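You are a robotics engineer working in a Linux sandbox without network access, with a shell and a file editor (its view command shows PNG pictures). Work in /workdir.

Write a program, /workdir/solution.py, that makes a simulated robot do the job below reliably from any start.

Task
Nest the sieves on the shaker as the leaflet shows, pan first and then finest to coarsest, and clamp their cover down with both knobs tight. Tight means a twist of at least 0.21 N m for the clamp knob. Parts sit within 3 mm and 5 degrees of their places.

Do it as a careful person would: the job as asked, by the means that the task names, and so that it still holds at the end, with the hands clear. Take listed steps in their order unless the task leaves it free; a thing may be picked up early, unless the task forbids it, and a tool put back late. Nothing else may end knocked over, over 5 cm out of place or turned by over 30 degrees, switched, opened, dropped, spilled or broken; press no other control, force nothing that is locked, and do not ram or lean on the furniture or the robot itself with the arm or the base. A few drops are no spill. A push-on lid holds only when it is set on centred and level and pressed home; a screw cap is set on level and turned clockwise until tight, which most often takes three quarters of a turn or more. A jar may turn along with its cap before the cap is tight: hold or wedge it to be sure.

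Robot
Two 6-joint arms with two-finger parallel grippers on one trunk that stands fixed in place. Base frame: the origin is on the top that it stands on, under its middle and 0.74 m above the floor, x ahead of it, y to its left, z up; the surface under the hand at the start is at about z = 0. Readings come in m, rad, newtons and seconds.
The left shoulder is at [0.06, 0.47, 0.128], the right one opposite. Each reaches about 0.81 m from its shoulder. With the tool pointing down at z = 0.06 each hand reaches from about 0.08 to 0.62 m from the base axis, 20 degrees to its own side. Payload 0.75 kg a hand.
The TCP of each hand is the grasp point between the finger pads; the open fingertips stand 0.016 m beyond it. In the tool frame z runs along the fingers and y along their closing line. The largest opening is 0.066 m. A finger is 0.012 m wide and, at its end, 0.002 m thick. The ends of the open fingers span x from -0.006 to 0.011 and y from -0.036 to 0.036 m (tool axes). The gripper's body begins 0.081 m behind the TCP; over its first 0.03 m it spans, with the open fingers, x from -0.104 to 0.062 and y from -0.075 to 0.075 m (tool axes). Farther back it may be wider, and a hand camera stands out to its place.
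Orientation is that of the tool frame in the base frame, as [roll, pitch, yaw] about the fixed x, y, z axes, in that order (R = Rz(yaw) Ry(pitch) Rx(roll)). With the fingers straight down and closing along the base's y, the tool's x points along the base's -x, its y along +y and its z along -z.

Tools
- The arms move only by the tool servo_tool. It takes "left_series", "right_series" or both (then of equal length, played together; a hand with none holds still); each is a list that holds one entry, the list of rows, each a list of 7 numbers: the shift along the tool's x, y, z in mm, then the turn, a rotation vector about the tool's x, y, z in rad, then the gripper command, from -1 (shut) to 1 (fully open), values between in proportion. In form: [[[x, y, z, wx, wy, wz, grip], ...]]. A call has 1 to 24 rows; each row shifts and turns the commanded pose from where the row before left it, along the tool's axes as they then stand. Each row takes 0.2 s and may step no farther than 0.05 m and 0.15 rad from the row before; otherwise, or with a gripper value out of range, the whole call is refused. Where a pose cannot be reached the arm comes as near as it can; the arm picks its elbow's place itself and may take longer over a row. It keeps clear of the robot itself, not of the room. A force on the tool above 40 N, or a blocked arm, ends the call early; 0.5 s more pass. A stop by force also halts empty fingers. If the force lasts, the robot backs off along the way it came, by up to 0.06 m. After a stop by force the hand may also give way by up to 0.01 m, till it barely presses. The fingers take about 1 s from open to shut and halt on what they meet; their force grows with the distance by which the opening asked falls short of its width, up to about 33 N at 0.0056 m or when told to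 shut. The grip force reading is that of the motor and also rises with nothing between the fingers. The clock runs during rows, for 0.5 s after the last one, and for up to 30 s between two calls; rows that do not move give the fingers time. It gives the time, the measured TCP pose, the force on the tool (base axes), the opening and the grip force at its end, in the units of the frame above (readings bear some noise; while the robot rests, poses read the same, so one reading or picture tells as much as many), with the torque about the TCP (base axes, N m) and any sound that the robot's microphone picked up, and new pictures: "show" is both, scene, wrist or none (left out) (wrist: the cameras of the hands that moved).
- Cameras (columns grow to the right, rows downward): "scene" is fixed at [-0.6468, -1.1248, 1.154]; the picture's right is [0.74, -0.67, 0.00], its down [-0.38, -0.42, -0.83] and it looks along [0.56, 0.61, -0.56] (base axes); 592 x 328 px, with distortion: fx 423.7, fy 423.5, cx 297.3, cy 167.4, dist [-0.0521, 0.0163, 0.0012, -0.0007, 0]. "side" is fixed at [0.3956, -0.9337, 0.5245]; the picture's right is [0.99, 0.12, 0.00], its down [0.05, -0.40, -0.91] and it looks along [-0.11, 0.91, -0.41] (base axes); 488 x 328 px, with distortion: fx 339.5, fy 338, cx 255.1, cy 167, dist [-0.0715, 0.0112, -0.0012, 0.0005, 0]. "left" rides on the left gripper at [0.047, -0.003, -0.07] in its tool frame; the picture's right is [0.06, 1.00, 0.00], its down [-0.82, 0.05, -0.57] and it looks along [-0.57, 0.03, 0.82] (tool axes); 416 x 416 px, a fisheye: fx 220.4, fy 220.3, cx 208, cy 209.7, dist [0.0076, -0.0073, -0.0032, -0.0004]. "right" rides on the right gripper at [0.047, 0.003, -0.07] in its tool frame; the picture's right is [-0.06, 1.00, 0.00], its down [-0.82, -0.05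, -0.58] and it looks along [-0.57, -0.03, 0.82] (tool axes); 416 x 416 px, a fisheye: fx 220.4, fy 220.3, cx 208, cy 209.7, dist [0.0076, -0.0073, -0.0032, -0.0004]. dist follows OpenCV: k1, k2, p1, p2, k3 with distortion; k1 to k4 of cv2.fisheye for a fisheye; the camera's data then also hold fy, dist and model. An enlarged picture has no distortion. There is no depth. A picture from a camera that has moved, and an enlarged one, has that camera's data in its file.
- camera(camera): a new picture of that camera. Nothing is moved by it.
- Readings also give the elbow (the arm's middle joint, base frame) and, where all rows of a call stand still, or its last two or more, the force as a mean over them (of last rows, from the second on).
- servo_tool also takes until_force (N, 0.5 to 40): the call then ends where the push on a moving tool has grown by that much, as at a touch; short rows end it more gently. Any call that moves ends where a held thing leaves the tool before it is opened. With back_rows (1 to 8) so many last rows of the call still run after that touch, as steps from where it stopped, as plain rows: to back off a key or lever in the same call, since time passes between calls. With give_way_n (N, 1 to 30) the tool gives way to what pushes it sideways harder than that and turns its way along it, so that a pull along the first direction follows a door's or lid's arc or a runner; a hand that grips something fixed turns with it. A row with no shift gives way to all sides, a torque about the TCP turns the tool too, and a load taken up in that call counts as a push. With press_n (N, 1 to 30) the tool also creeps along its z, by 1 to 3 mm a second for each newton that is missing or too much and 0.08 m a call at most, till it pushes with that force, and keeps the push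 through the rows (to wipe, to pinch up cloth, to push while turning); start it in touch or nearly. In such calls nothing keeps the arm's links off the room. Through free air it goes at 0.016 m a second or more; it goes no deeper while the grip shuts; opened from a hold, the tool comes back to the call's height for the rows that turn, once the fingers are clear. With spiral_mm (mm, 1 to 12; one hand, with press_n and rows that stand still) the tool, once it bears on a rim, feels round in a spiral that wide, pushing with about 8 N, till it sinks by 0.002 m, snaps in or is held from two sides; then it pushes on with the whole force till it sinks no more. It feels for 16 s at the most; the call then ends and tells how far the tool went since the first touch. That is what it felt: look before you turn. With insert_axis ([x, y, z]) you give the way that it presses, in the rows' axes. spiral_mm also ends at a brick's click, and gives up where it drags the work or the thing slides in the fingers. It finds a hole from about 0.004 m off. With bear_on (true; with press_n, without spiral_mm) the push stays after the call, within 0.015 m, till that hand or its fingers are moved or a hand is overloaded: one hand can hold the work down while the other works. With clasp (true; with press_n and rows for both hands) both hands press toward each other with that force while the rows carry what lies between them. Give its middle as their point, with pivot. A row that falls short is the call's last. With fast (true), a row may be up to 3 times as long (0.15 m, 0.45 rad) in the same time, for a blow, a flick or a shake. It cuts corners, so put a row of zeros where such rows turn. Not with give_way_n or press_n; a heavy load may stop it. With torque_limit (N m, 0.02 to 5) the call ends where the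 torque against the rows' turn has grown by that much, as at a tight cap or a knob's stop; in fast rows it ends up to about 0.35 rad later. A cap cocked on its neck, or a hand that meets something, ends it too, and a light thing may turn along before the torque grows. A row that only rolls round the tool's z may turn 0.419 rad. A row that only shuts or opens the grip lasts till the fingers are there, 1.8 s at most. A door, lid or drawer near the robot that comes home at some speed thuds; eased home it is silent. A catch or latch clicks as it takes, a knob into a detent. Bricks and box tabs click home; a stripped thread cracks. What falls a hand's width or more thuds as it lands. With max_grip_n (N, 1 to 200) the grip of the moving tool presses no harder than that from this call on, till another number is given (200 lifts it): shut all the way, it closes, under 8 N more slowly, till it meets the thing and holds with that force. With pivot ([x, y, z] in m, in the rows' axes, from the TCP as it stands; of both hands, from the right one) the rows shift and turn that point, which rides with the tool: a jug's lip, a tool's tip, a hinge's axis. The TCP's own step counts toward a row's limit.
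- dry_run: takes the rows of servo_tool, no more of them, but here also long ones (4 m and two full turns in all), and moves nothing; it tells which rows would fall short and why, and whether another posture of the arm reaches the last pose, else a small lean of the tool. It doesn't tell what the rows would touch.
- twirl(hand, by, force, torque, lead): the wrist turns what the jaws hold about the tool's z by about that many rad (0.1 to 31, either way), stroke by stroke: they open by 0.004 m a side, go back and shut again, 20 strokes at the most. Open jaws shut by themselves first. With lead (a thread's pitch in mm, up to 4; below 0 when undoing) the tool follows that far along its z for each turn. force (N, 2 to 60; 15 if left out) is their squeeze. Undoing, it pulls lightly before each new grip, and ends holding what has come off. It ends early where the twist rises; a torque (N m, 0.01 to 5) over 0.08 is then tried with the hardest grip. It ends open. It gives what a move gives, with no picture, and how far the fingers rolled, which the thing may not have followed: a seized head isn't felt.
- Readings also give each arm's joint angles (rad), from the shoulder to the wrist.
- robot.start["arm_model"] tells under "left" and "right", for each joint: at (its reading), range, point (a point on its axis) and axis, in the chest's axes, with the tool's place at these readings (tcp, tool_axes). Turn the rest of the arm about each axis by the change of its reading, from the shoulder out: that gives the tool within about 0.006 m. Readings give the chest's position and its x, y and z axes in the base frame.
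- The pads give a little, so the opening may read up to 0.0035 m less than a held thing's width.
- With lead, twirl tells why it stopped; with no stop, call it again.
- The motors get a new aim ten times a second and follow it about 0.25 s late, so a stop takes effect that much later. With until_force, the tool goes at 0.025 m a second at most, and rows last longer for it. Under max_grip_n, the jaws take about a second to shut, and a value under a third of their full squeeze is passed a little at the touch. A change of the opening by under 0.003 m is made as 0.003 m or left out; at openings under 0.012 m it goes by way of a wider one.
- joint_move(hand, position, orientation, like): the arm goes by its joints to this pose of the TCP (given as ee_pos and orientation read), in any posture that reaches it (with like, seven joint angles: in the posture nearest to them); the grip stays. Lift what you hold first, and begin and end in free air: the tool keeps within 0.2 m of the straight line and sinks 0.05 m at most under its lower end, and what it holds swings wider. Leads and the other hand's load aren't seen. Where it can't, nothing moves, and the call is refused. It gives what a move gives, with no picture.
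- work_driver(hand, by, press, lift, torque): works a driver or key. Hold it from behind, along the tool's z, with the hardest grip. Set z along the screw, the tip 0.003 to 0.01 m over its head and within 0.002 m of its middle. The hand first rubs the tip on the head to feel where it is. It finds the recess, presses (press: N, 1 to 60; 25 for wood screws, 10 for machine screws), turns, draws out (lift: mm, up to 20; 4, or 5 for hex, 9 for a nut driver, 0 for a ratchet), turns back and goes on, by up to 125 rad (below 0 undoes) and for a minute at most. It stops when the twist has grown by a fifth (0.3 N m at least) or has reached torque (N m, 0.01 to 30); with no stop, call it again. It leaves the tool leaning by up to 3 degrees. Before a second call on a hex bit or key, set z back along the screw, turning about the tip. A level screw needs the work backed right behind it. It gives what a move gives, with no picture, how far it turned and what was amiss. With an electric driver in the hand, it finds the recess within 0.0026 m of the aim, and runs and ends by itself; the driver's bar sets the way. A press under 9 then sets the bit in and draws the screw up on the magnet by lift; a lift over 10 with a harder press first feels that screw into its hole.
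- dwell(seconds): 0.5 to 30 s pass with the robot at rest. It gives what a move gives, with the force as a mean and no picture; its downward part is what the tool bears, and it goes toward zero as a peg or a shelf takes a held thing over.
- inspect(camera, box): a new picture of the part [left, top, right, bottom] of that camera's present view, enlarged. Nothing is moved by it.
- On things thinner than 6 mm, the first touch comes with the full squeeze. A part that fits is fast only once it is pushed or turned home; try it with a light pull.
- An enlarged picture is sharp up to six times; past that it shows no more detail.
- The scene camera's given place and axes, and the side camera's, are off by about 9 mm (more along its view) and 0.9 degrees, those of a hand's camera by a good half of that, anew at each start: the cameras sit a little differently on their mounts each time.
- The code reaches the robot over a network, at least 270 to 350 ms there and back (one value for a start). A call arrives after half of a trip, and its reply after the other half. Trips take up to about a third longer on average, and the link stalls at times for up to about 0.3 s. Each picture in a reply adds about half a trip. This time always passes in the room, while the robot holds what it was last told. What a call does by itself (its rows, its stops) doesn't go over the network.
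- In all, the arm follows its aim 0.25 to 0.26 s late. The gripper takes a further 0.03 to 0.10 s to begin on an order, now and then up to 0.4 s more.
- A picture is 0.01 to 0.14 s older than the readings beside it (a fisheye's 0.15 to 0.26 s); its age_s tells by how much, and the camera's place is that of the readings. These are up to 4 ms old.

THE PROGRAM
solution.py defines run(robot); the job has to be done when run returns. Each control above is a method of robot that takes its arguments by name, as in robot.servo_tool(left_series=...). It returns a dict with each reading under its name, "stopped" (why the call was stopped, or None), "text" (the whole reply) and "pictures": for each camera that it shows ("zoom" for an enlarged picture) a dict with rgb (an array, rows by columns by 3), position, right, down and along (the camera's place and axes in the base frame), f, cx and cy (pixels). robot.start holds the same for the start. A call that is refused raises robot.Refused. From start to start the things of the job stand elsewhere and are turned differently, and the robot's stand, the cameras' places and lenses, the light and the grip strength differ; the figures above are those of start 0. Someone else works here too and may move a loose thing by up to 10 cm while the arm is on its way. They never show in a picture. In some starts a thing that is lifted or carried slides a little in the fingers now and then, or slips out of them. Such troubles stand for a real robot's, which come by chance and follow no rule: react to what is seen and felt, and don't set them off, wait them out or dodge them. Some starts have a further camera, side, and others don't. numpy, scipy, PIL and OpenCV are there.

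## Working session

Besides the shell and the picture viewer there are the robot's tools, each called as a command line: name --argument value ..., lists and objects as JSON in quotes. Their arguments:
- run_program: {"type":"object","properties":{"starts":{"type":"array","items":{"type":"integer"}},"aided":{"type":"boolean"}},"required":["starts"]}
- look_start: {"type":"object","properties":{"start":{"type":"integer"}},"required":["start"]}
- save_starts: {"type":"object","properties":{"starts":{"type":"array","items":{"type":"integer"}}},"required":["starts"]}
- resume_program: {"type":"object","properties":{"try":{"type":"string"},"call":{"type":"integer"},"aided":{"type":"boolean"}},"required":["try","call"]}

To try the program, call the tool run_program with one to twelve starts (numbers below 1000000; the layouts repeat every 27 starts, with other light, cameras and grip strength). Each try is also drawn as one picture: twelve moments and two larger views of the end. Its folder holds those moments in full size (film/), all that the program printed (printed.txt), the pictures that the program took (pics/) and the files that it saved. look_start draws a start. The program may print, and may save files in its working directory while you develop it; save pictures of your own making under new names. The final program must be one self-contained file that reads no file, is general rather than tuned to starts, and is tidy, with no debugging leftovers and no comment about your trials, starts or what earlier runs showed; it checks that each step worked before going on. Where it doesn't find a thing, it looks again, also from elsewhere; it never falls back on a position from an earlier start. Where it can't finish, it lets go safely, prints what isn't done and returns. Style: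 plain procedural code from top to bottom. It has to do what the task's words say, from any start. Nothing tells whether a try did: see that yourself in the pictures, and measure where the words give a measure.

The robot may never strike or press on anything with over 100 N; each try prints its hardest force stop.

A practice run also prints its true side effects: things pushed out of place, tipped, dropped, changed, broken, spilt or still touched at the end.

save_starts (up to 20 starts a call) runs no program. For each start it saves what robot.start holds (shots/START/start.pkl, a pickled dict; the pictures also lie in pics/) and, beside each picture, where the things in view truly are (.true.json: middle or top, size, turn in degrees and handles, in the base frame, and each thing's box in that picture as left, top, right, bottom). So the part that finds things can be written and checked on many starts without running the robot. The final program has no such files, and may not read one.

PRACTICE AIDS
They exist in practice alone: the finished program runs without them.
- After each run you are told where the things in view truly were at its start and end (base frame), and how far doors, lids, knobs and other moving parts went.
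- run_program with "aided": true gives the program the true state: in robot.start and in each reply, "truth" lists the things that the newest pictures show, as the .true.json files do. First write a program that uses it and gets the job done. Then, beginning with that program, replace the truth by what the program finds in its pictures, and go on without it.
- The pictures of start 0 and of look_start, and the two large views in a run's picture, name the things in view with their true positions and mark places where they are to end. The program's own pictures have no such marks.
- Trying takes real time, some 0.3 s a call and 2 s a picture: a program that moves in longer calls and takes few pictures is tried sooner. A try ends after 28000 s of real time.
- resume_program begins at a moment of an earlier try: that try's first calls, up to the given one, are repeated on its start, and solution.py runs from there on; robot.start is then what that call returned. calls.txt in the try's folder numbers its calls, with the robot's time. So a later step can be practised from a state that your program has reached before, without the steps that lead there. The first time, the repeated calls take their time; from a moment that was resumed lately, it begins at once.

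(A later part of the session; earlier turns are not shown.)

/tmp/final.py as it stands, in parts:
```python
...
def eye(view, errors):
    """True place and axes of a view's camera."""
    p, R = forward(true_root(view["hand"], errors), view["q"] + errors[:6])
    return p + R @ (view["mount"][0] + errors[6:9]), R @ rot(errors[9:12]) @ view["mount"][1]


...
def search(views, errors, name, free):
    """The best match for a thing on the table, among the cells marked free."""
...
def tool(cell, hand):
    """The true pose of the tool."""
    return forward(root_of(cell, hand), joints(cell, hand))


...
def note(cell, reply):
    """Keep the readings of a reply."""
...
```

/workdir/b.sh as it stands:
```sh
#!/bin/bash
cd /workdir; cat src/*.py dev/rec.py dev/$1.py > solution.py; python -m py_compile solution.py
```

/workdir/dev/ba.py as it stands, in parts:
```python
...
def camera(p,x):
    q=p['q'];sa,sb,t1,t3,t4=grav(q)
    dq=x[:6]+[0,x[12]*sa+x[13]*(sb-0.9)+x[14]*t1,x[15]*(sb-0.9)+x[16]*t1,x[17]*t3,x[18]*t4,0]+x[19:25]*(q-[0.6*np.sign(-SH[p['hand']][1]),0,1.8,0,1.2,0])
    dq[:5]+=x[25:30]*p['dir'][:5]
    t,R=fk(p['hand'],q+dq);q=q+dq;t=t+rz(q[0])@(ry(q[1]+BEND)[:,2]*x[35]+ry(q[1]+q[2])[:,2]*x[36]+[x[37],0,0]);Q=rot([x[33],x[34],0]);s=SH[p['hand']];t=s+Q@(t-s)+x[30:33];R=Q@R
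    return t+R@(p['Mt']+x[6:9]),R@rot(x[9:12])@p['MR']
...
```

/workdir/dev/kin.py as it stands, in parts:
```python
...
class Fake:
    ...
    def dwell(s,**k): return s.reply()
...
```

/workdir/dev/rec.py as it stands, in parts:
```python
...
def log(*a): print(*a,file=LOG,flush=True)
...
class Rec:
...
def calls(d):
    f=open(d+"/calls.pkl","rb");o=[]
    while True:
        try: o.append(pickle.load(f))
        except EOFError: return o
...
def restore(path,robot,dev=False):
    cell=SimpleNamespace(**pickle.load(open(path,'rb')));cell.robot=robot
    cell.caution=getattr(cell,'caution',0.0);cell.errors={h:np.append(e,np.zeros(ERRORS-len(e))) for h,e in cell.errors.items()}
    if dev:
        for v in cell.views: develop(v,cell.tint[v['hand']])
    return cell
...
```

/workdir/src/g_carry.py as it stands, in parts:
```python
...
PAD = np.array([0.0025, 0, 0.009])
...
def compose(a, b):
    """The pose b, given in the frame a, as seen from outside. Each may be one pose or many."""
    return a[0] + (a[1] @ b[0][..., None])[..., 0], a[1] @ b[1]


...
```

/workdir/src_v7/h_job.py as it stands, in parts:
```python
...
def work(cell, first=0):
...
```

View /workdir/v/a.png

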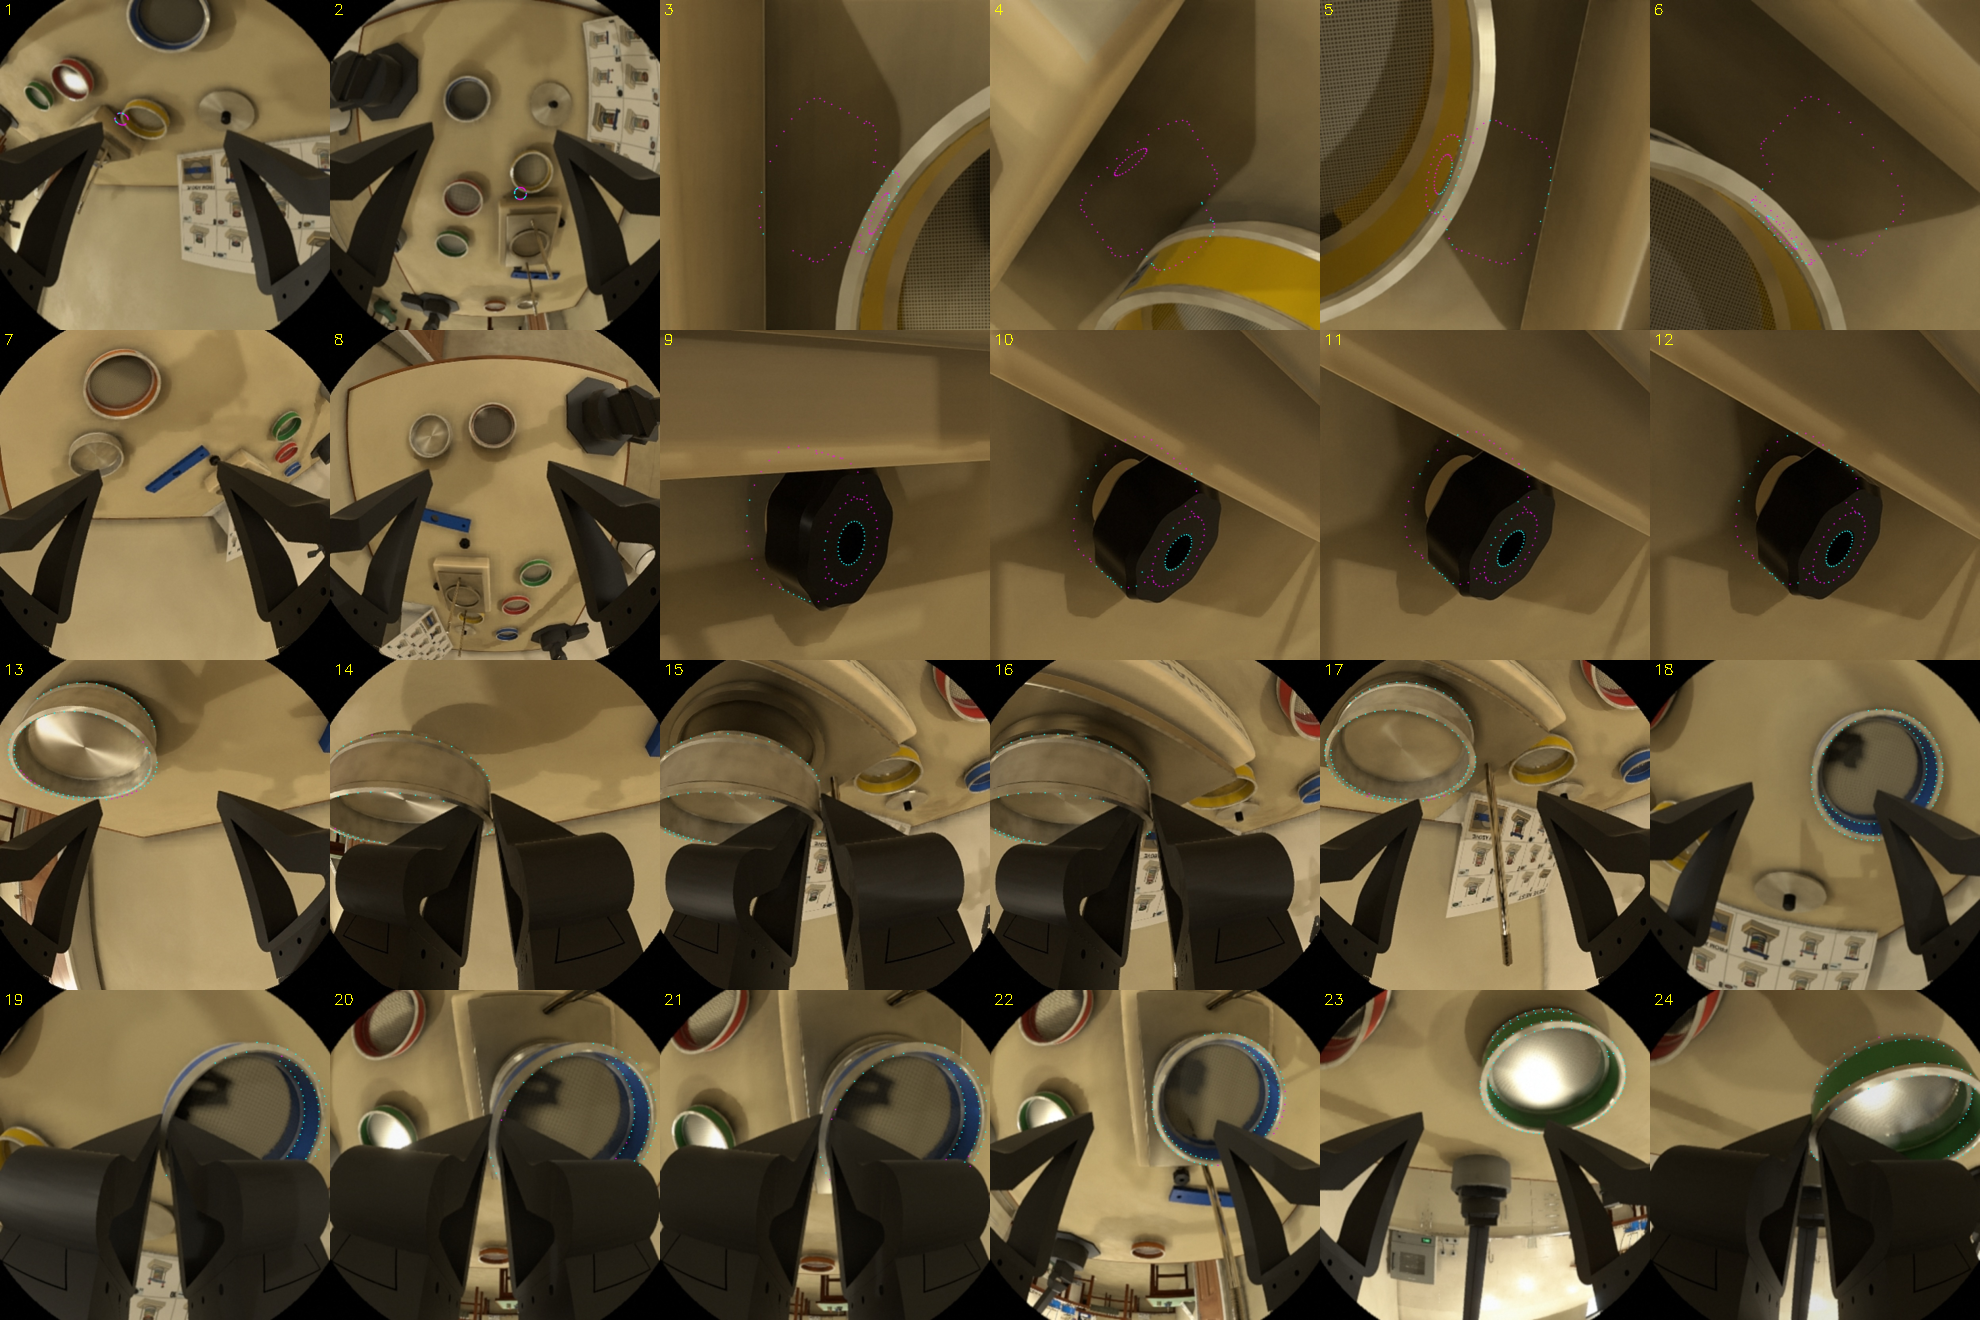

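```bash
cd /workdir; ls runs/043_start53/film runs/043_start53/pics | head -30; cat dev/t69.py; ls -d runs/*/cell_0.pkl | wc -l; grep -v -E "^      (k|stroke)" runs/043_start53/log.txt | cut -c1-150 | sed -n 131,165p
```

```text
runs/043_start53/film:
00_0s.png
01_34s.png
02_109s.png
03_167s.png
04_258s.png
05_358s.png
06_554s.png
07_761s.png
08_941s.png
09_1102s.png
10_1357s.png
11_1557s.png

runs/043_start53/pics:
000_left.json
000_left.png
000_right.json
000_right.png
000_scene.json
000_scene.png
000_side.json
000_side.png
003_right.json
003_right.png
007_right.json
007_right.png
010_right.json
010_right.png
014_right.json
exec(open('/workdir/dev/env.py').read())
if os.environ.get('OLD'): exec(open('/workdir/src_v6/c_find.py').read())
for d in sys.argv[1:]:
    try: views=survey_views(d,int(os.environ.get('SKIP',0))+16)[-16:]
    except Exception as e: print(d,e);continue
    if len(views)<16: continue
    errors=rough_errors(views);rough=dict(errors);things={}
    for names, windows in ((LOOSE[:6], [4, 3, 2, 1.5]), (("shaker",) + LOOSE[6:], [2, 1.5, 1.2, 1])):
        for name in names:
            things[name] = search(views, errors, name, uncovered(things.values()))
        calibrate(views, list(things.values()), errors, windows)
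    px=[]
    for v in views:
        a,b=eye(v,rough[v['hand']]),eye(v,errors[v['hand']])
        for t in things.values():
            if shows(v,*b,t): px.append(np.linalg.norm(lens(v,(t['p']-a[0])@a[1])-lens(v,(t['p']-b[0])@b[1])))
    print(d[8:],'px %.1f %.1f'%(np.median(px),np.percentile(px,95)),'prior %.1f'%max(np.abs(errors[h]/ERROR_SPREAD).max() for h in HANDS),'min match %.2f'%min(t['match'] for t in things.values()),'sha %.2f/%.2f'%(things['shaker']['likeness'],things['shaker']['match']),[n for n,t in things.items() if not convincing(t)],flush=True)
59
   above [0.7 0.2 1.5]
   load [ 0.2 -0.4 -0.3] turn [-0.3 -0.6 -0.5] 0.75 120 width 0.0268
   rods: off [0.4 0.3] depth -0.1 slant 0.0 []
   load [-0.2  0.2 -0.1] turn [-0.1  0.4  0.6] 0.76 120 width 0.0268
   rods: off [-1.3 -0.2] depth 0.1 slant 0.0 []
   load [-0.3  0.6  0.1] turn [ 0.2  0.6 -0. ] 0.76 120 width 0.0268
   rods: off [-3.3 -0.5] depth 0.1 slant 0.0 []
   load [ 0.4 -0.6 -0.1] turn [-0.1 -0.8  1.9] 0.75 120 width 0.0268
   rods: off [-2.3 -1.3] depth 0.0 slant 0.0 []
   load [0.2 0.4 0.3] turn [0.4 0.4 1.9] 0.77 120 width 0.0268
   bar [1.7 0.2 0.6] 0.7 70
   above [-0.6  0.4  1.8]
   load [-0.5  0.3 -0.1] turn [-0.6  0.2 -2.8] 0.82 120 width 0.0268
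   rods: off [ 1.3 -1.3] depth 11.1 slant 0.0 []
   down [-0.5 -1.5 -0.2]
   placed knob 2 [ 1.4 -4.  -2.4] lean 6.3 0.62 30
SAVED 11 call 449 clock None
wrench knob 1 (np.float64(0.15498883272251332), 'right') [40. 95.  5.] call 449
   gap 6.98 [ -0.2 -79.4 229.5] 0.82
   gap 4.04 [ -0.3 -79.2 226.5] 0.81
   gap 1.20 [ -0.4 -79.4 223.7] 0.81
SAVED 12 call 500 clock 1010.3
wrench knob 2 (np.float64(0.21976808259968075), 'left') [  35.   25. -110.] call 500
   gap 8.16 [  0.9  80.3 230.7] 0.82
   gap 5.44 [  1.1  80.2 227.9] 0.78
   gap 2.48 [  0.9  79.8 225. ] 0.8
   gap 0.23 [  0.9  80.3 222.7] 0.72
SAVED 13 call 553 clock 1225.5
wrench knob 2 (np.float64(0.21976808259968075), 'left') [  35.   25. -110.] call 553
   gap 0.13 [  0.9  80.4 222.6] 0.73
   loose idle 0.12 [(0.03, 0.0268), (0.04, 0.0268), (0.03, 0.0268), (0.1, 0.0268), (0.05, 0.0268), (0.05, 0.0268), (0.03, 0.0268), (0.07, 0.0268), (0.
   loose idle 0.12 [(0.22, 0.0268), (0.07, 0.0268), (0.09, 0.0268), (0.12, 0.0268), (0.09, 0.0268), (0.08, 0.0268), (0.05, 0.0268), (0.04, 0.0268), (0
   tight idle 0.12 [(0.15, 0.0268), (0.42, 0.0268), (0.54, 0.0272)] []
   gap -0.34 [  0.8  80.1 222.2] 0.71
SAVED 14 call 625 clock 1329.5
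```

```bash
cd /workdir; cat > solution.py <<'E'
def run(robot):
    print([(t['name'],t['centre'],t.get('tilt')) for t in robot.camera(camera='scene').get('truth') or []])
E
```

```text
(no output)
```

resume_program --try "043_start53" --call 321 --aided true

```text
start 53: the program ran to its end; ended at 622 s after 1 calls; force stops 0; side effects: none; picture: runs/044_start53/film.png
truly, at the start (base frame, m): catch pan middle [0.519, -0.227, 0.015], turned 50.0 degrees; nesting sieve middle [0.26, 0.435, 0.015], turned 117.0 degrees; nesting sieve middle [0.369, -0.227, 0.015], turned -90.0 degrees; nesting sieve middle [0.454, 0.289, 0.015], turned 150.0 degrees; nesting sieve middle [0.18, -0.26, 0.015], turned -67.0 degrees; nesting sieve middle [0.272, 0.159, 0.015], turned -89.0 degrees; nest cover middle [0.445, 0.449, 0.015], turned -107.0 degrees; clamp bar middle [0.209, -0.005, 0.006], turned -62.0 degrees; clamp knob middle [0.167, -0.142, 0.011], turned -50.0 degrees; clamp knob middle [0.6, 0.017, 0.011], turned -126.0 degrees; leaflet middle [0.665, 0.4, 0.133], turned -88.0 degrees
truly, at the end (base frame, m): catch pan middle [0.435, 0.04, 0.082], turned 98.0 degrees; nesting sieve middle [0.435, 0.04, 0.104], turned 16.0 degrees; nesting sieve middle [0.434, 0.04, 0.126], turned -43.0 degrees; nesting sieve middle [0.434, 0.04, 0.148], turned 112.0 degrees; nesting sieve middle [0.435, 0.04, 0.17], turned 166.0 degrees; nesting sieve middle [0.434, 0.04, 0.192], turned -69.0 degrees; nest cover middle [0.434, 0.041, 0.217], turned -170.0 degrees; clamp bar middle [0.209, -0.005, 0.006], turned -62.0 degrees; clamp knob middle [0.167, -0.142, 0.011], turned -50.0 degrees; clamp knob middle [0.14, 0.207, 0.011], turned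 155.0 degrees
[('catch pan', [0.435, 0.04, 0.082], 0), ('nesting sieve', [0.435, 0.04, 0.104], 0), ('nesting sieve', [0.434, 0.04, 0.126], 0), ('nesting sieve', [0.434, 0.04, 0.148], 0), ('nesting sieve', [0.435, 0.04, 0.17], 0), ('nesting sieve', [0.434, 0.04, 0.192], 0), ('nest cover', [0.434, 0.041, 0.217], 0), ('clamp bar', [0.209, -0.005, 0.006], 0), ('clamp knob', [0.167, -0.142, 0.011], 0), ('clamp knob', [0.14, 0.207, 0.011], 0)]
```

resume_program --try "043_start53" --call 373 --aided true

```text
start 53: the program ran to its end; ended at 709 s after 1 calls; force stops 0; side effects: none; picture: runs/045_start53/film.png
truly, at the start (base frame, m): catch pan middle [0.519, -0.227, 0.015], turned 50.0 degrees; nesting sieve middle [0.26, 0.435, 0.015], turned 117.0 degrees; nesting sieve middle [0.369, -0.227, 0.015], turned -90.0 degrees; nesting sieve middle [0.454, 0.289, 0.015], turned 150.0 degrees; nesting sieve middle [0.18, -0.26, 0.015], turned -67.0 degrees; nesting sieve middle [0.272, 0.159, 0.015], turned -89.0 degrees; nest cover middle [0.445, 0.449, 0.015], turned -107.0 degrees; clamp bar middle [0.209, -0.005, 0.006], turned -62.0 degrees; clamp knob middle [0.167, -0.142, 0.011], turned -50.0 degrees; clamp knob middle [0.6, 0.017, 0.011], turned -126.0 degrees; leaflet middle [0.665, 0.4, 0.133], turned -88.0 degrees
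truly, at the end (base frame, m): catch pan middle [0.435, 0.04, 0.082], turned 98.0 degrees; nesting sieve middle [0.435, 0.04, 0.104], turned 16.0 degrees; nesting sieve middle [0.434, 0.04, 0.126], turned -43.0 degrees; nesting sieve middle [0.434, 0.04, 0.148], turned 112.0 degrees; nesting sieve middle [0.435, 0.04, 0.17], turned 166.0 degrees; nesting sieve middle [0.434, 0.04, 0.192], turned -69.0 degrees; nest cover middle [0.434, 0.041, 0.217], turned -170.0 degrees; clamp bar middle [0.436, 0.041, 0.217], turned -90.0 degrees; clamp knob middle [0.435, -0.04, 0.241], turned -110.0 degrees; clamp knob middle [0.14, 0.207, 0.011], turned 155.0 degrees; leaflet middle [0.665, 0.4, 0.133], turned -88.0 degrees
[('catch pan', [0.435, 0.04, 0.082], 0), ('nesting sieve', [0.435, 0.04, 0.104], 0), ('nesting sieve', [0.434, 0.04, 0.126], 0), ('nesting sieve', [0.434, 0.04, 0.148], 0), ('nesting sieve', [0.435, 0.04, 0.17], 0), ('nesting sieve', [0.434, 0.04, 0.192], 0), ('nest cover', [0.434, 0.041, 0.217], 0), ('clamp bar', [0.436, 0.041, 0.217], 0), ('clamp knob', [0.435, -0.04, 0.241], 0), ('clamp knob', [0.14, 0.207, 0.011], 0), ('leaflet', [0.665, 0.4, 0.133], 0)]
```

resume_program --try "043_start53" --call 449 --aided true

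```text
start 53: the program ran to its end; ended at 835 s after 1 calls; force stops 0; side effects: none; picture: runs/046_start53/film.png
truly, at the start (base frame, m): catch pan middle [0.519, -0.227, 0.015], turned 50.0 degrees; nesting sieve middle [0.26, 0.435, 0.015], turned 117.0 degrees; nesting sieve middle [0.369, -0.227, 0.015], turned -90.0 degrees; nesting sieve middle [0.454, 0.289, 0.015], turned 150.0 degrees; nesting sieve middle [0.18, -0.26, 0.015], turned -67.0 degrees; nesting sieve middle [0.272, 0.159, 0.015], turned -89.0 degrees; nest cover middle [0.445, 0.449, 0.015], turned -107.0 degrees; clamp bar middle [0.209, -0.005, 0.006], turned -62.0 degrees; clamp knob middle [0.167, -0.142, 0.011], turned -50.0 degrees; clamp knob middle [0.6, 0.017, 0.011], turned -126.0 degrees; leaflet middle [0.665, 0.4, 0.133], turned -88.0 degrees
truly, at the end (base frame, m): catch pan middle [0.435, 0.04, 0.082], turned 98.0 degrees; nesting sieve middle [0.435, 0.04, 0.104], turned 16.0 degrees; nesting sieve middle [0.434, 0.04, 0.126], turned -43.0 degrees; nesting sieve middle [0.434, 0.04, 0.148], turned 112.0 degrees; nesting sieve middle [0.435, 0.04, 0.17], turned 166.0 degrees; nesting sieve middle [0.434, 0.04, 0.192], turned -69.0 degrees; nest cover middle [0.434, 0.041, 0.217], turned -170.0 degrees; clamp bar middle [0.436, 0.041, 0.217], turned -90.0 degrees; clamp knob middle [0.435, -0.04, 0.241], turned -110.0 degrees; clamp knob middle [0.435, 0.12, 0.241], turned -150.0 degrees; leaflet middle [0.665, 0.4, 0.133], turned -88.0 degrees
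[('catch pan', [0.435, 0.04, 0.082], 0), ('nesting sieve', [0.435, 0.04, 0.104], 0), ('nesting sieve', [0.434, 0.04, 0.126], 0), ('nesting sieve', [0.434, 0.04, 0.148], 0), ('nesting sieve', [0.435, 0.04, 0.17], 0), ('nesting sieve', [0.434, 0.04, 0.192], 0), ('nest cover', [0.434, 0.041, 0.217], 0), ('clamp bar', [0.436, 0.041, 0.217], 0), ('clamp knob', [0.435, -0.04, 0.241], 0), ('clamp knob', [0.435, 0.12, 0.241], 0), ('leaflet', [0.665, 0.4, 0.133], 0)]
```

```bash
cd /workdir; grep -v -E "^      k" runs/043_start53/log.txt | sed -n '/SAVED 11/,$p' | sed -E 's/, 0\.02[0-9]*\)//g; s/\(//g' | cut -c1-200
```

```text
SAVED 11 call 449 clock None
wrench knob 1 np.float640.15498883272251332), 'right') [40. 95.  5.] call 449
   gap 6.98 [ -0.2 -79.4 229.5] 0.82
      stroke True 0.17 0.0268 []
      stroke True 0.10 0.0268 []
      stroke True 0.18 0.0268 []
      stroke True 0.19 0.0268 []
      stroke True 0.12 0.0268 []
      stroke True 0.16 0.0268 []
      stroke True 0.12 0.0268 []
      stroke True 0.17 0.0268 []
      stroke True 0.18 0.0268 []
   gap 4.04 [ -0.3 -79.2 226.5] 0.81
      stroke True 0.19 0.0268 []
      stroke True 0.14 0.0268 []
      stroke True 0.13 0.0268 []
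      stroke True 0.19 0.0268 []
      stroke True 0.15 0.0268 []
      stroke True 0.15 0.0268 []
      stroke True 0.12 0.0268 []
      stroke True 0.14 0.027 []
      stroke True 0.15 0.0268 []
   gap 1.20 [ -0.4 -79.4 223.7] 0.81
SAVED 12 call 500 clock 1010.3
wrench knob 2 np.float640.21976808259968075), 'left') [  35.   25. -110.] call 500
   gap 8.16 [  0.9  80.3 230.7] 0.82
      stroke True 0.20 0.0287 []
      stroke True 0.21 0.0287 []
      stroke True 0.13 0.0287 []
      stroke True 0.10 0.0285 []
      stroke True 0.17 0.0285 []
      stroke True 0.13 0.0285 []
   gap 5.44 [  1.1  80.2 227.9] 0.78
      stroke True 0.16 0.0283 []
      stroke True 0.17 0.0283 []
      stroke True 0.14 0.0283 []
      stroke True 0.18 0.0283 []
      stroke True 0.10 0.027 []
      stroke True 0.14 0.027 []
   gap 2.48 [  0.9  79.8 225. ] 0.8
      stroke True 0.14 0.0268 []
      stroke True 0.17 0.0268 []
      stroke True 0.14 0.0268 []
      stroke True 0.16 0.0268 []
      stroke True 0.23 0.027 []
   gap 0.23 [  0.9  80.3 222.7] 0.72
SAVED 13 call 553 clock 1225.5
wrench knob 2 np.float640.21976808259968075), 'left') [  35.   25. -110.] call 553
   gap 0.13 [  0.9  80.4 222.6] 0.73
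   loose idle 0.12 [0.03, 0.04, 0.03, 0.1, 0.05, 0.05, 0.03, 0.07, 0.03, 0.03, 0.02, 0.05, -0.01, 0.03, 0.05, 0.07, 0.13, 0.12] []
   loose idle 0.12 [0.22, 0.07, 0.09, 0.12, 0.09, 0.08, 0.05, 0.04, 0.08, 0.03, 0.04, 0.02, 0.09, 0.41, 0.4, 0.09, -0.02, 0.16] []
   tight idle 0.12 [0.15, 0.42, 0.54] []
   gap -0.34 [  0.8  80.1 222.2] 0.71
SAVED 14 call 625 clock 1329.5
wrench knob 1 np.float640.15498883272251332), 'right') [40. 95.  5.] call 625
   gap 1.53 [ -0.3 -79.2 224. ] 0.79
   loose idle 0.14 [0.09, 0.06, 0.08, 0.05, 0.04, -0.03, -0.0, -0.02, 0.04, 0.05, 0.03, 0.06] []
   loose idle 0.14 [0.09, 0.11, 0.12, 0.07, 0.02, -0.0, -0.03, 0.03, 0.02, 0.07, 0.12, 0.13] []
   loose idle 0.14 [0.07, 0.1, 0.11, 0.07, 0.09, 0.04, 0.05, 0.05, 0.06, 0.08, 0.08, 0.08] []
   loose idle 0.14 [0.13, 0.08, 0.14, 0.12, 0.1, 0.06, 0.04, 0.07, 0.13, 0.14, 0.15, 0.16] []
   loose idle 0.14 [0.15, 0.09, 0.1, 0.11, 0.08, 0.09, 0.1, 0.11, 0.06, 0.16, 0.15, 0.18] []
   loose idle 0.14 [0.2, 0.2, 0.23, 0.21, 0.19, 0.17, 0.15, 0.21, 0.2, 0.21, 0.24, 0.22] []
   tight idle 0.14 [0.22, 0.26, 0.67] []
   gap -0.56 [ -0.6 -79.  221.9] 0.75
SAVED 15 call 732 clock 1493.9
wrench knob 2 np.float640.21976808259968075), 'left') [  35.   25. -110.] call 732
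   gap -0.43 [  1.1  80.4 222.1] 0.68
   tight idle 0.12 [0.22, 0.47] []
   gap -0.34 [  0.9  80.1 222.2] 0.7
SAVED 16 call 766 clock 1547.0
```

resume_program --try "043_start53" --call 625 --aided true

```text
start 53: the program ran to its end; ended at 1330 s after 1 calls; force stops 0; side effects: none; picture: runs/047_start53/film.png
truly, at the start (base frame, m): catch pan middle [0.519, -0.227, 0.015], turned 50.0 degrees; nesting sieve middle [0.26, 0.435, 0.015], turned 117.0 degrees; nesting sieve middle [0.369, -0.227, 0.015], turned -90.0 degrees; nesting sieve middle [0.454, 0.289, 0.015], turned 150.0 degrees; nesting sieve middle [0.18, -0.26, 0.015], turned -67.0 degrees; nesting sieve middle [0.272, 0.159, 0.015], turned -89.0 degrees; nest cover middle [0.445, 0.449, 0.015], turned -107.0 degrees; clamp bar middle [0.209, -0.005, 0.006], turned -62.0 degrees; clamp knob middle [0.167, -0.142, 0.011], turned -50.0 degrees; clamp knob middle [0.6, 0.017, 0.011], turned -126.0 degrees; leaflet middle [0.665, 0.4, 0.133], turned -88.0 degrees
truly, at the end (base frame, m): catch pan middle [0.435, 0.04, 0.082], turned 98.0 degrees; nesting sieve middle [0.435, 0.04, 0.104], turned 16.0 degrees; nesting sieve middle [0.434, 0.039, 0.126], turned -43.0 degrees; nesting sieve middle [0.434, 0.04, 0.148], turned 112.0 degrees; nesting sieve middle [0.434, 0.04, 0.17], turned 166.0 degrees; nesting sieve middle [0.433, 0.04, 0.192], turned -69.0 degrees; nest cover middle [0.433, 0.039, 0.217], turned -170.0 degrees; clamp bar middle [0.435, 0.041, 0.217], turned -89.0 degrees; clamp knob middle [0.435, -0.04, 0.235], turned 71.0 degrees; clamp knob middle [0.435, 0.12, 0.232], turned -144.0 degrees; leaflet middle [0.665, 0.4, 0.133], turned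 -88.0 degrees
[('catch pan', [0.435, 0.04, 0.082], 0), ('nesting sieve', [0.435, 0.04, 0.104], 0), ('nesting sieve', [0.434, 0.039, 0.126], 0), ('nesting sieve', [0.434, 0.04, 0.148], 0), ('nesting sieve', [0.434, 0.04, 0.17], 1), ('nesting sieve', [0.433, 0.04, 0.192], 1), ('nest cover', [0.433, 0.039, 0.217], 1), ('clamp bar', [0.435, 0.041, 0.217], 1), ('clamp knob', [0.435, -0.04, 0.235], 0), ('clamp knob', [0.435, 0.12, 0.232], 0), ('leaflet', [0.665, 0.4, 0.133], 0)]
```

```bash
cd /workdir/dev; cat > t76.py <<'E'
exec(open('/workdir/dev/env.py').read())
import re
for d in sys.argv[1:]:
    marks={int(m[0]):int(m[1]) for m in re.findall(r'SAVED (\d+) call (\d+)',open(d+'/log.txt').read())}
    C=calls(d);rows={};last=None;knobs=None
    for i,(n,k,r) in enumerate(C):
        if isinstance(r,str): continue
        t=r.get('truth') or []
        c=[x for x in t if 'cover' in x['name'] and x['centre'][2]>0.2]
        if c: last=np.array(c[0]['centre'])
        kk=[x['centre'] for x in t if 'knob' in x['name'] and x['centre'][2]>0.2]
        if len(kk)==2: knobs=np.mean(kk,0)
        for s,m in marks.items():
            if m==i and s>=8 and last is not None: rows[s]=last
    print(d[8:],' '.join('%d:(%+.0f,%+.0f)'%(s,*((v-knobs)[:2]*1e3)) for s,v in rows.items()))
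E
python t76.py ../runs/036_start*
```

```text
036_start27 8:(+0,-1) 9:(+0,-1) 10:(+0,-1) 11:(+0,-1) 12:(+0,-1) 13:(-1,+0) 14:(-1,-1)
036_start28 8:(+0,+0) 9:(+0,+0) 10:(+0,+0) 11:(+0,+0) 12:(+0,+0) 13:(+0,+0) 14:(-1,+0)
036_start32 8:(+1,+1) 9:(+1,+1) 10:(+1,+1) 11:(+1,+1) 12:(+1,+1) 13:(+1,+1) 14:(+0,+1)
036_start33 8:(+0,+0) 9:(+0,+0) 10:(+0,+0) 11:(+0,+0) 12:(+0,+0) 13:(+0,+0) 14:(+0,+0)
036_start34 8:(+1,-0) 9:(+1,-0) 10:(+1,-0) 11:(+1,-0) 12:(+1,-0) 13:(+1,-0) 14:(+0,-0)
036_start37 8:(+1,-1) 9:(+1,-1) 10:(+1,-1) 11:(+1,-1) 12:(+1,-1) 13:(+1,+0) 14:(+0,+0)
036_start38 8:(+1,+0) 9:(+1,+0) 10:(+1,+0) 11:(+1,+0) 12:(+1,+0) 13:(+1,+0) 14:(+0,+0)
036_start39 8:(+0,+1) 9:(+0,+1) 10:(+0,+1) 11:(+0,+1) 12:(+0,+1) 13:(+0,+2) 14:(+0,+1)
036_start41 8:(+0,-1) 9:(+0,-1) 10:(+0,-1) 11:(+0,-1) 12:(+0,-1) 13:(-1,+0) 14:(-1,+0)
036_start43 8:(+0,+0) 9:(+0,+0) 10:(+0,+0) 11:(+0,+0) 12:(+0,+0) 13:(+0,+0) 14:(+0,+0)
036_start51 8:(+0,+0) 9:(-1,+0) 10:(-1,+0) 11:(-1,+0) 12:(-1,+0) 13:(-1,+1) 14:(-1,+1)
036_start52 8:(+0,+1) 9:(+0,+1) 10:(+0,+1) 11:(+0,+1) 12:(+0,+1) 13:(+0,+1) 14:(-1,+1)
```

```bash
cd /workdir; cat > dev/x7.py <<'E'
def stack(cell):
    t=cell.robot.last.get('truth') or [];k=[x for x in t if 'knob' in x['name']]
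    return ' '.join('%s(%+d,%+d,%d,t%d%s)'%(x['name'].split()[-1][0],round((x['centre'][0]-cell.mid[0])*1e3),round((x['centre'][1]-cell.mid[1])*1e3),round(x['centre'][2]*1e3),x['tilt'],',y%d'%x['yaw'] if 'clamp' in x['name'] else '') for x in t if 'leaf' not in x['name'])
_snapshot=snapshot
def snapshot(cell,hand):
    v=_snapshot(cell,hand);return v
_measure_gap=measure_gap
def measure_gap(cell,way):
    g=_measure_gap(cell,way);cell.robot.camera(camera='scene');log('@ gap',stack(cell));return g
_twist=twist
def twist(cell,way):
    t=_twist(cell,way);s=stack(cell);arm=cell.arm[way.hand]
    log('@ tw %.2f w %.1f F %s pad %s'%(t,arm.width*1e3,arm.force.round(0),((compose(tool(cell,way.hand),(PAD,np.eye(3)))[0]-cell.things[way.name]['p'])*1e3).round(1)),s);return t
def run(robot):
    robot=Rec(robot);cell=restore('../043_start53/cell_13.pkl',robot);note(cell,robot.dwell(seconds=0.5));cell.n0=553;cell.mid=(0.435,0.04)
    work(cell,14)
    for i in range(4):
        robot.dwell(seconds=30);robot.camera(camera='scene');log('@ later',stack(cell))
E
./b.sh x7
```

```text
(no output)
```

resume_program --try "043_start53" --call 553 --aided true

```text
start 53: the program ran to its end; ended at 1686 s after 232 calls; force stops 0; side effects: none; picture: runs/048_start53/film.png
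truly, at the start (base frame, m): catch pan middle [0.519, -0.227, 0.015], turned 50.0 degrees; nesting sieve middle [0.26, 0.435, 0.015], turned 117.0 degrees; nesting sieve middle [0.369, -0.227, 0.015], turned -90.0 degrees; nesting sieve middle [0.454, 0.289, 0.015], turned 150.0 degrees; nesting sieve middle [0.18, -0.26, 0.015], turned -67.0 degrees; nesting sieve middle [0.272, 0.159, 0.015], turned -89.0 degrees; nest cover middle [0.445, 0.449, 0.015], turned -107.0 degrees; clamp bar middle [0.209, -0.005, 0.006], turned -62.0 degrees; clamp knob middle [0.167, -0.142, 0.011], turned -50.0 degrees; clamp knob middle [0.6, 0.017, 0.011], turned -126.0 degrees; leaflet middle [0.665, 0.4, 0.133], turned -88.0 degrees
truly, at the end (base frame, m): catch pan middle [0.435, 0.039, 0.082], turned 98.0 degrees; nesting sieve middle [0.434, 0.039, 0.104], turned 16.0 degrees; nesting sieve middle [0.434, 0.039, 0.126], turned -43.0 degrees; nesting sieve middle [0.433, 0.039, 0.148], turned 112.0 degrees; nesting sieve middle [0.433, 0.039, 0.17], turned 165.0 degrees; nesting sieve middle [0.433, 0.038, 0.191], turned -70.0 degrees; nest cover middle [0.432, 0.038, 0.216], turned -171.0 degrees; clamp bar middle [0.434, 0.041, 0.216], turned -90.0 degrees; clamp knob middle [0.435, -0.04, 0.233], turned -123.0 degrees; clamp knob middle [0.435, 0.12, 0.232], turned -146.0 degrees; leaflet middle [0.665, 0.4, 0.133], turned -88.0 degrees
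The nest is clamped and both knobs are tight.
```

```bash
cd /workdir; grep -E "^@" runs/048_start53/log.txt | python -c "
import sys,re
last=None
for i,l in enumerate(sys.stdin):
    m=re.search(r' [pscbk]\(',l);head,tail=l[:m.start()],l[m.start():].strip()
    key=re.sub(r'(k\([^)]*),y-?\d+\)',r'\1)',tail)
    if key!=last or 'tw' not in l or 50<i<60: print(i,head[2:],tail if key!=last else re.findall(r'y-?\d+',tail))
    last=key
" | cut -c1-260
```

```text
0 gap p(+0,+0,82,t0) s(+0,+0,104,t0) s(-1,+0,126,t0) s(-1,+0,148,t0) s(-1,+0,170,t0) s(-1,+0,192,t0) c(-1,+1,217,t0) b(+0,+1,217,t1,y-90) k(+0,-80,235,t0,y71) k(+0,+80,233,t0,y92)
19 tw 0.19 w 26.8 F [  6. -11.   5.] pad [ 6.3  0.6 12.8] p(+0,+0,82,t0) s(+0,+0,104,t0) s(-1,+0,126,t0) s(-1,+0,148,t0) s(-1,+0,170,t0) s(-1,+0,192,t0) c(-1,+1,217,t0) b(+0,+1,217,t1,y-89) k(+0,-80,235,t0,y71) k(+0,+80,233,t0,y84)
23 tw 0.18 w 26.8 F [ 5. -8.  4.] pad [ 6.1 -2.1 12.8] p(+0,+0,82,t0) s(+0,+0,104,t0) s(-1,+0,126,t0) s(-1,+0,148,t0) s(-1,+0,170,t0) s(-1,+0,192,t0) c(-1,+1,217,t1) b(+0,+1,217,t1,y-89) k(+0,-80,235,t0,y71) k(+0,+80,233,t0,y54)
32 tw 0.19 w 26.8 F [-13.   7.   0.] pad [ 1.7 -6.4 12.4] p(+0,+0,82,t0) s(+0,+0,104,t0) s(-1,+0,126,t0) s(-1,+0,148,t0) s(-1,+0,170,t0) s(-1,+0,192,t1) c(-1,+1,217,t1) b(+0,+1,217,t1,y-89) k(+0,-80,235,t0,y71) k(+0,+80,233,t0,y-13)
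33 tw 0.20 w 26.8 F [-13.   6.   0.] pad [ 0.9 -6.5 12.6] p(+0,+0,82,t0) s(+0,+0,104,t0) s(-1,+0,126,t0) s(-1,+0,148,t0) s(-1,+0,170,t0) s(-1,+0,192,t1) c(-1,+1,217,t1) b(+0,+1,217,t1,y-89) k(+0,-80,235,t0,y71) k(+0,+80,232,t0,y-21)
39 tw 0.21 w 26.8 F [ 4. -7.  5.] pad [ 5.9 -0.8 11.5] p(+0,+0,82,t0) s(+0,+0,104,t0) s(-1,+0,126,t0) s(-1,+0,148,t0) s(-1,+0,170,t0) s(-1,+0,192,t1) c(-2,+1,217,t1) b(+0,+1,217,t1,y-89) k(+0,-80,235,t0,y71) k(+0,+80,232,t0,y-65)
41 tw 0.22 w 26.8 F [ 4. -7.  4.] pad [ 6.  -1.9 11.4] p(+0,+0,82,t0) s(+0,+0,104,t0) s(-1,+0,126,t0) s(-1,+0,148,t0) s(-1,+0,170,t0) s(-1,+0,192,t1) c(-1,+0,217,t1) b(+0,+1,217,t1,y-89) k(+0,-80,235,t0,y71) k(+0,+80,232,t0,y-80)
42 tw 0.16 w 26.8 F [ 5. -9.  4.] pad [ 5.8 -2.6 11.4] p(+0,+0,82,t0) s(+0,+0,104,t0) s(-1,-1,126,t0) s(-1,+0,148,t0) s(-1,+0,170,t0) s(-1,+0,192,t1) c(-2,+0,217,t1) b(+0,+1,217,t1,y-89) k(+0,-80,235,t0,y71) k(+0,+80,232,t0,y-88)
44 tw 0.13 w 26.8 F [ 6. -7.  5.] pad [ 4.9 -3.9 11.5] p(+0,+0,82,t0) s(+0,+0,104,t0) s(-1,-1,126,t0) s(-1,+0,148,t0) s(-1,+0,170,t1) s(-1,+0,192,t1) c(-2,+0,217,t1) b(+0,+1,217,t1,y-89) k(+0,-80,235,t0,y71) k(+0,+80,232,t0,y-102)
51 tw 0.60 w 27.4 F [-12.   5.  -0.] pad [ 1.5 -7.2 11.3] ['y-89', 'y71', 'y-146']
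52 gap ['y-89', 'y71', 'y-146']
53 gap ['y-89', 'y71', 'y-146']
54 tw 0.19 w 43.9 F [13.  9.  2.] pad [ 3.7  1.4 13.3] ['y-89', 'y71', 'y-146']
55 tw 0.18 w 43.9 F [12.  8.  3.] pad [ 3.   2.  13.6] ['y-89', 'y71', 'y-146']
56 tw 0.16 w 43.9 F [11.  9.  3.] pad [ 1.7  2.  13.4] ['y-89', 'y71', 'y-146']
57 tw 0.14 w 43.9 F [11. 10.  2.] pad [ 2.5  2.4 12.7] ['y-89', 'y71', 'y-146']
58 tw 0.08 w 43.9 F [9. 9. 3.] pad [ 1.8  3.  12.5] ['y-89', 'y71', 'y-146']
59 tw 0.05 w 43.9 F [9. 9. 3.] pad [ 1.   2.9 13.2] ['y-89', 'y71', 'y-146']
66 tw 0.20 w 26.8 F [12.  9.  5.] pad [ 0.8  3.6 16.4] p(+0,+0,82,t0) s(+0,+0,104,t0) s(-1,-1,126,t0) s(-1,+0,148,t0) s(-1,+0,170,t1) s(-2,+0,192,t1) c(-2,+0,217,t1) b(+0,+1,217,t1,y-90) k(+0,-80,235,t0,y63) k(+0,+80,232,t0,y-146)
67 tw 0.20 w 26.8 F [10. 10.  5.] pad [ 1.3  3.4 16.3] p(+0,+0,82,t0) s(-1,+0,104,t0) s(-1,-1,126,t0) s(-1,+0,148,t0) s(-1,+0,170,t1) s(-2,+0,192,t1) c(-2,+0,217,t1) b(-1,+1,217,t1,y-90) k(+0,-80,235,t0,y55) k(+0,+80,232,t0,y-146)
68 tw 0.17 w 26.8 F [11.  9.  4.] pad [ 1.7  3.4 16.2] p(+0,+0,82,t0) s(-1,+0,104,t0) s(-1,-1,126,t0) s(-1,+0,148,t0) s(-1,+0,170,t1) s(-2,+0,192,t1) c(-2,+0,216,t1) b(-1,+1,217,t1,y-90) k(+0,-80,235,t0,y48) k(+0,+80,232,t0,y-145)
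73 tw 0.08 w 26.8 F [-3. -8.  0.] pad [ 3.8  1.8 16. ] p(+0,+0,82,t0) s(-1,-1,104,t0) s(-1,-1,126,t0) s(-1,+0,148,t0) s(-1,-1,170,t1) s(-2,+0,192,t1) c(-2,-1,216,t1) b(-1,+1,217,t1,y-90) k(+0,-80,235,t0,y11) k(+0,+80,232,t0,y-143)
74 tw 0.15 w 26.8 F [-2. -6.  0.] pad [ 3.9  1.6 16.1] p(+0,+0,82,t0) s(-1,-1,104,t0) s(-1,-1,126,t0) s(-1,+0,148,t0) s(-1,-1,170,t1) s(-2,-1,192,t1) c(-2,-1,216,t1) b(-1,+1,217,t1,y-90) k(+0,-80,235,t0,y4) k(+0,+80,232,t0,y-143)
75 tw 0.21 w 26.8 F [ 0. -3. -1.] pad [ 4.2  1.2 16.1] p(+0,-1,82,t0) s(-1,-1,104,t0) s(-1,-1,126,t0) s(-1,+0,148,t0) s(-1,-1,170,t1) s(-2,-1,192,t1) c(-2,-1,216,t1) b(-1,+1,217,t1,y-90) k(+0,-80,235,t0,y-4) k(+0,+80,232,t0,y-142)
76 tw 0.21 w 26.8 F [ -3. -10.  -1.] pad [ 4.2  0.9 16.1] p(+0,-1,82,t0) s(-1,-1,104,t0) s(-1,-1,126,t0) s(-1,+0,148,t0) s(-2,-1,170,t0) s(-2,-1,192,t1) c(-2,-1,216,t1) b(-1,+1,217,t1,y-90) k(+0,-80,235,t0,y-11) k(+0,+80,232,t0,y-142)
82 tw 0.16 w 26.8 F [11. 10.  4.] pad [ 1.8  1.4 16.1] p(+0,-1,82,t0) s(-1,-1,104,t0) s(-1,-1,126,t0) s(-1,-1,148,t0) s(-2,-1,170,t0) s(-2,-1,192,t1) c(-2,-1,216,t1) b(-1,+1,217,t1,y-90) k(+0,-80,235,t0,y-56) k(+0,+80,232,t0,y-141)
84 tw 0.12 w 26.8 F [-8. -9.  0.] pad [ 2.3  1.2 15.8] p(+0,-1,82,t0) s(-1,-1,104,t0) s(-1,-1,126,t0) s(-2,-1,148,t0) s(-2,-1,170,t0) s(-2,-1,192,t1) c(-2,-1,216,t1) b(-1,+1,217,t1,y-90) k(+0,-80,235,t0,y-71) k(+0,+80,232,t0,y-141)
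88 tw 0.22 w 26.8 F [ -6. -12.   0.] pad [ 2.7  0.3 16. ] p(+0,-1,82,t0) s(-1,-1,104,t0) s(-1,-1,126,t0) s(-2,-1,148,t0) s(-2,-1,170,t0) s(-2,-1,192,t1) c(-2,-2,216,t1) b(-1,+1,217,t1,y-90) k(+0,-80,235,t0,y-100) k(+0,+80,232,t0,y-140)
93 tw 0.24 w 26.8 F [10.  8.  3.] pad [ 1.4  1.4 15.6] p(+0,-1,82,t0) s(-1,-1,104,t0) s(-1,-1,126,t0) s(-2,-1,148,t0) s(-2,-1,170,t0) s(-2,-1,192,t1) c(-2,-2,216,t1) b(-1,+1,217,t1,y-90) k(+0,-80,234,t0,y-138) k(+0,+80,232,t0,y-140)
94 tw 0.21 w 26.8 F [9. 9. 5.] pad [ 1.8  1.4 15.6] p(+0,-1,82,t0) s(-1,-1,104,t0) s(-1,-1,126,t0) s(-2,-1,148,t0) s(-2,-1,170,t0) s(-2,-1,192,t0) c(-2,-2,216,t1) b(-1,+1,217,t1,y-90) k(+0,-80,234,t0,y-145) k(+0,+80,232,t0,y-140)
112 tw 0.27 w 26.8 F [-3. -9.  0.] pad [ 2.6  0.3 16.2] p(+0,-1,82,t0) s(-1,-1,104,t0) s(-1,-1,126,t0) s(-2,-1,148,t0) s(-2,-1,170,t0) s(-2,-2,192,t0) c(-2,-2,216,t1) b(-1,+1,216,t1,y-90) k(+0,-80,234,t0,y80) k(+0,+80,232,t0,y-140)
125 tw 0.34 w 26.8 F [ -5. -12.   0.] pad [ 0.9  0.1 16.6] p(+0,-1,82,t0) s(-1,-1,104,t0) s(-1,-1,126,t0) s(-2,-1,148,t0) s(-2,-1,170,t0) s(-2,-2,192,t0) c(-2,-2,216,t0) b(-1,+1,216,t1,y-90) k(+0,-80,234,t0,y-16) k(+0,+80,232,t0,y-140)
131 tw 0.29 w 27.0 F [10. 10.  4.] pad [ 1.5  0.9 16.5] p(+0,-1,82,t0) s(-1,-1,104,t0) s(-1,-1,126,t0) s(-2,-1,148,t0) s(-2,-1,170,t0) s(-2,-2,192,t0) c(-2,-2,216,t0) b(-1,+1,216,t0,y-90) k(+0,-80,234,t0,y-61) k(+0,+80,232,t0,y-140)
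132 tw 0.29 w 26.8 F [-6. -9.  0.] pad [ 1.6  0.7 16.5] p(+0,-1,82,t0) s(-1,-1,104,t0) s(-1,-1,126,t0) s(-2,-1,148,t0) s(-2,-1,170,t0) s(-2,-2,192,t0) c(-2,-2,216,t0) b(-1,+1,216,t0,y-90) k(+0,-80,233,t0,y-69) k(+0,+80,232,t0,y-140)
136 tw 0.41 w 27.0 F [ -4. -11.  -0.] pad [ 1.8  0.6 16.5] p(+0,-1,82,t0) s(-1,-1,104,t0) s(-1,-1,126,t0) s(-2,-1,148,t0) s(-2,-1,170,t0) s(-2,-2,191,t0) c(-2,-2,216,t0) b(-1,+1,216,t0,y-90) k(+0,-80,233,t0,y-99) k(+0,+80,232,t0,y-140)
141 gap ['y-90', 'y-123', 'y-140']
142 gap ['y-90', 'y-123', 'y-140']
148 tw 0.16 w 44.1 F [ 7. -9.  3.] pad [ 4.7 -4.1  9. ] p(+0,-1,82,t0) s(-1,-1,104,t0) s(-1,-1,126,t0) s(-2,-1,148,t0) s(-2,-1,170,t0) s(-2,-2,192,t0) c(-2,-2,216,t0) b(-1,+1,216,t0,y-90) k(+0,-80,233,t0,y-123) k(+0,+80,232,t0,y-140)
149 tw 0.12 w 44.1 F [ 7. -9.  2.] pad [ 4.7 -4.8  9.1] p(+0,-1,82,t0) s(-1,-1,104,t0) s(-1,-1,126,t0) s(-2,-1,148,t0) s(-2,-1,170,t0) s(-2,-2,191,t0) c(-2,-2,216,t0) b(-1,+1,216,t0,y-90) k(+0,-80,233,t0,y-123) k(+0,+80,232,t0,y-140)
161 tw 0.37 w 26.8 F [  4. -10.   5.] pad [ 6.3  0.8 11.9] p(+0,-1,82,t0) s(-1,-1,104,t0) s(-1,-1,126,t0) s(-2,-1,148,t0) s(-2,-1,170,t0) s(-2,-2,191,t0) c(-3,-2,216,t0) b(-1,+1,216,t0,y-90) k(+0,-80,233,t0,y-123) k(+0,+80,232,t0,y-142)
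170 gap ['y-90', 'y-123', 'y-146']
171 later ['y-90', 'y-123', 'y-146']
172 later ['y-90', 'y-123', 'y-146']
173 later ['y-90', 'y-123', 'y-146']
174 later ['y-90', 'y-123', 'y-146']
```

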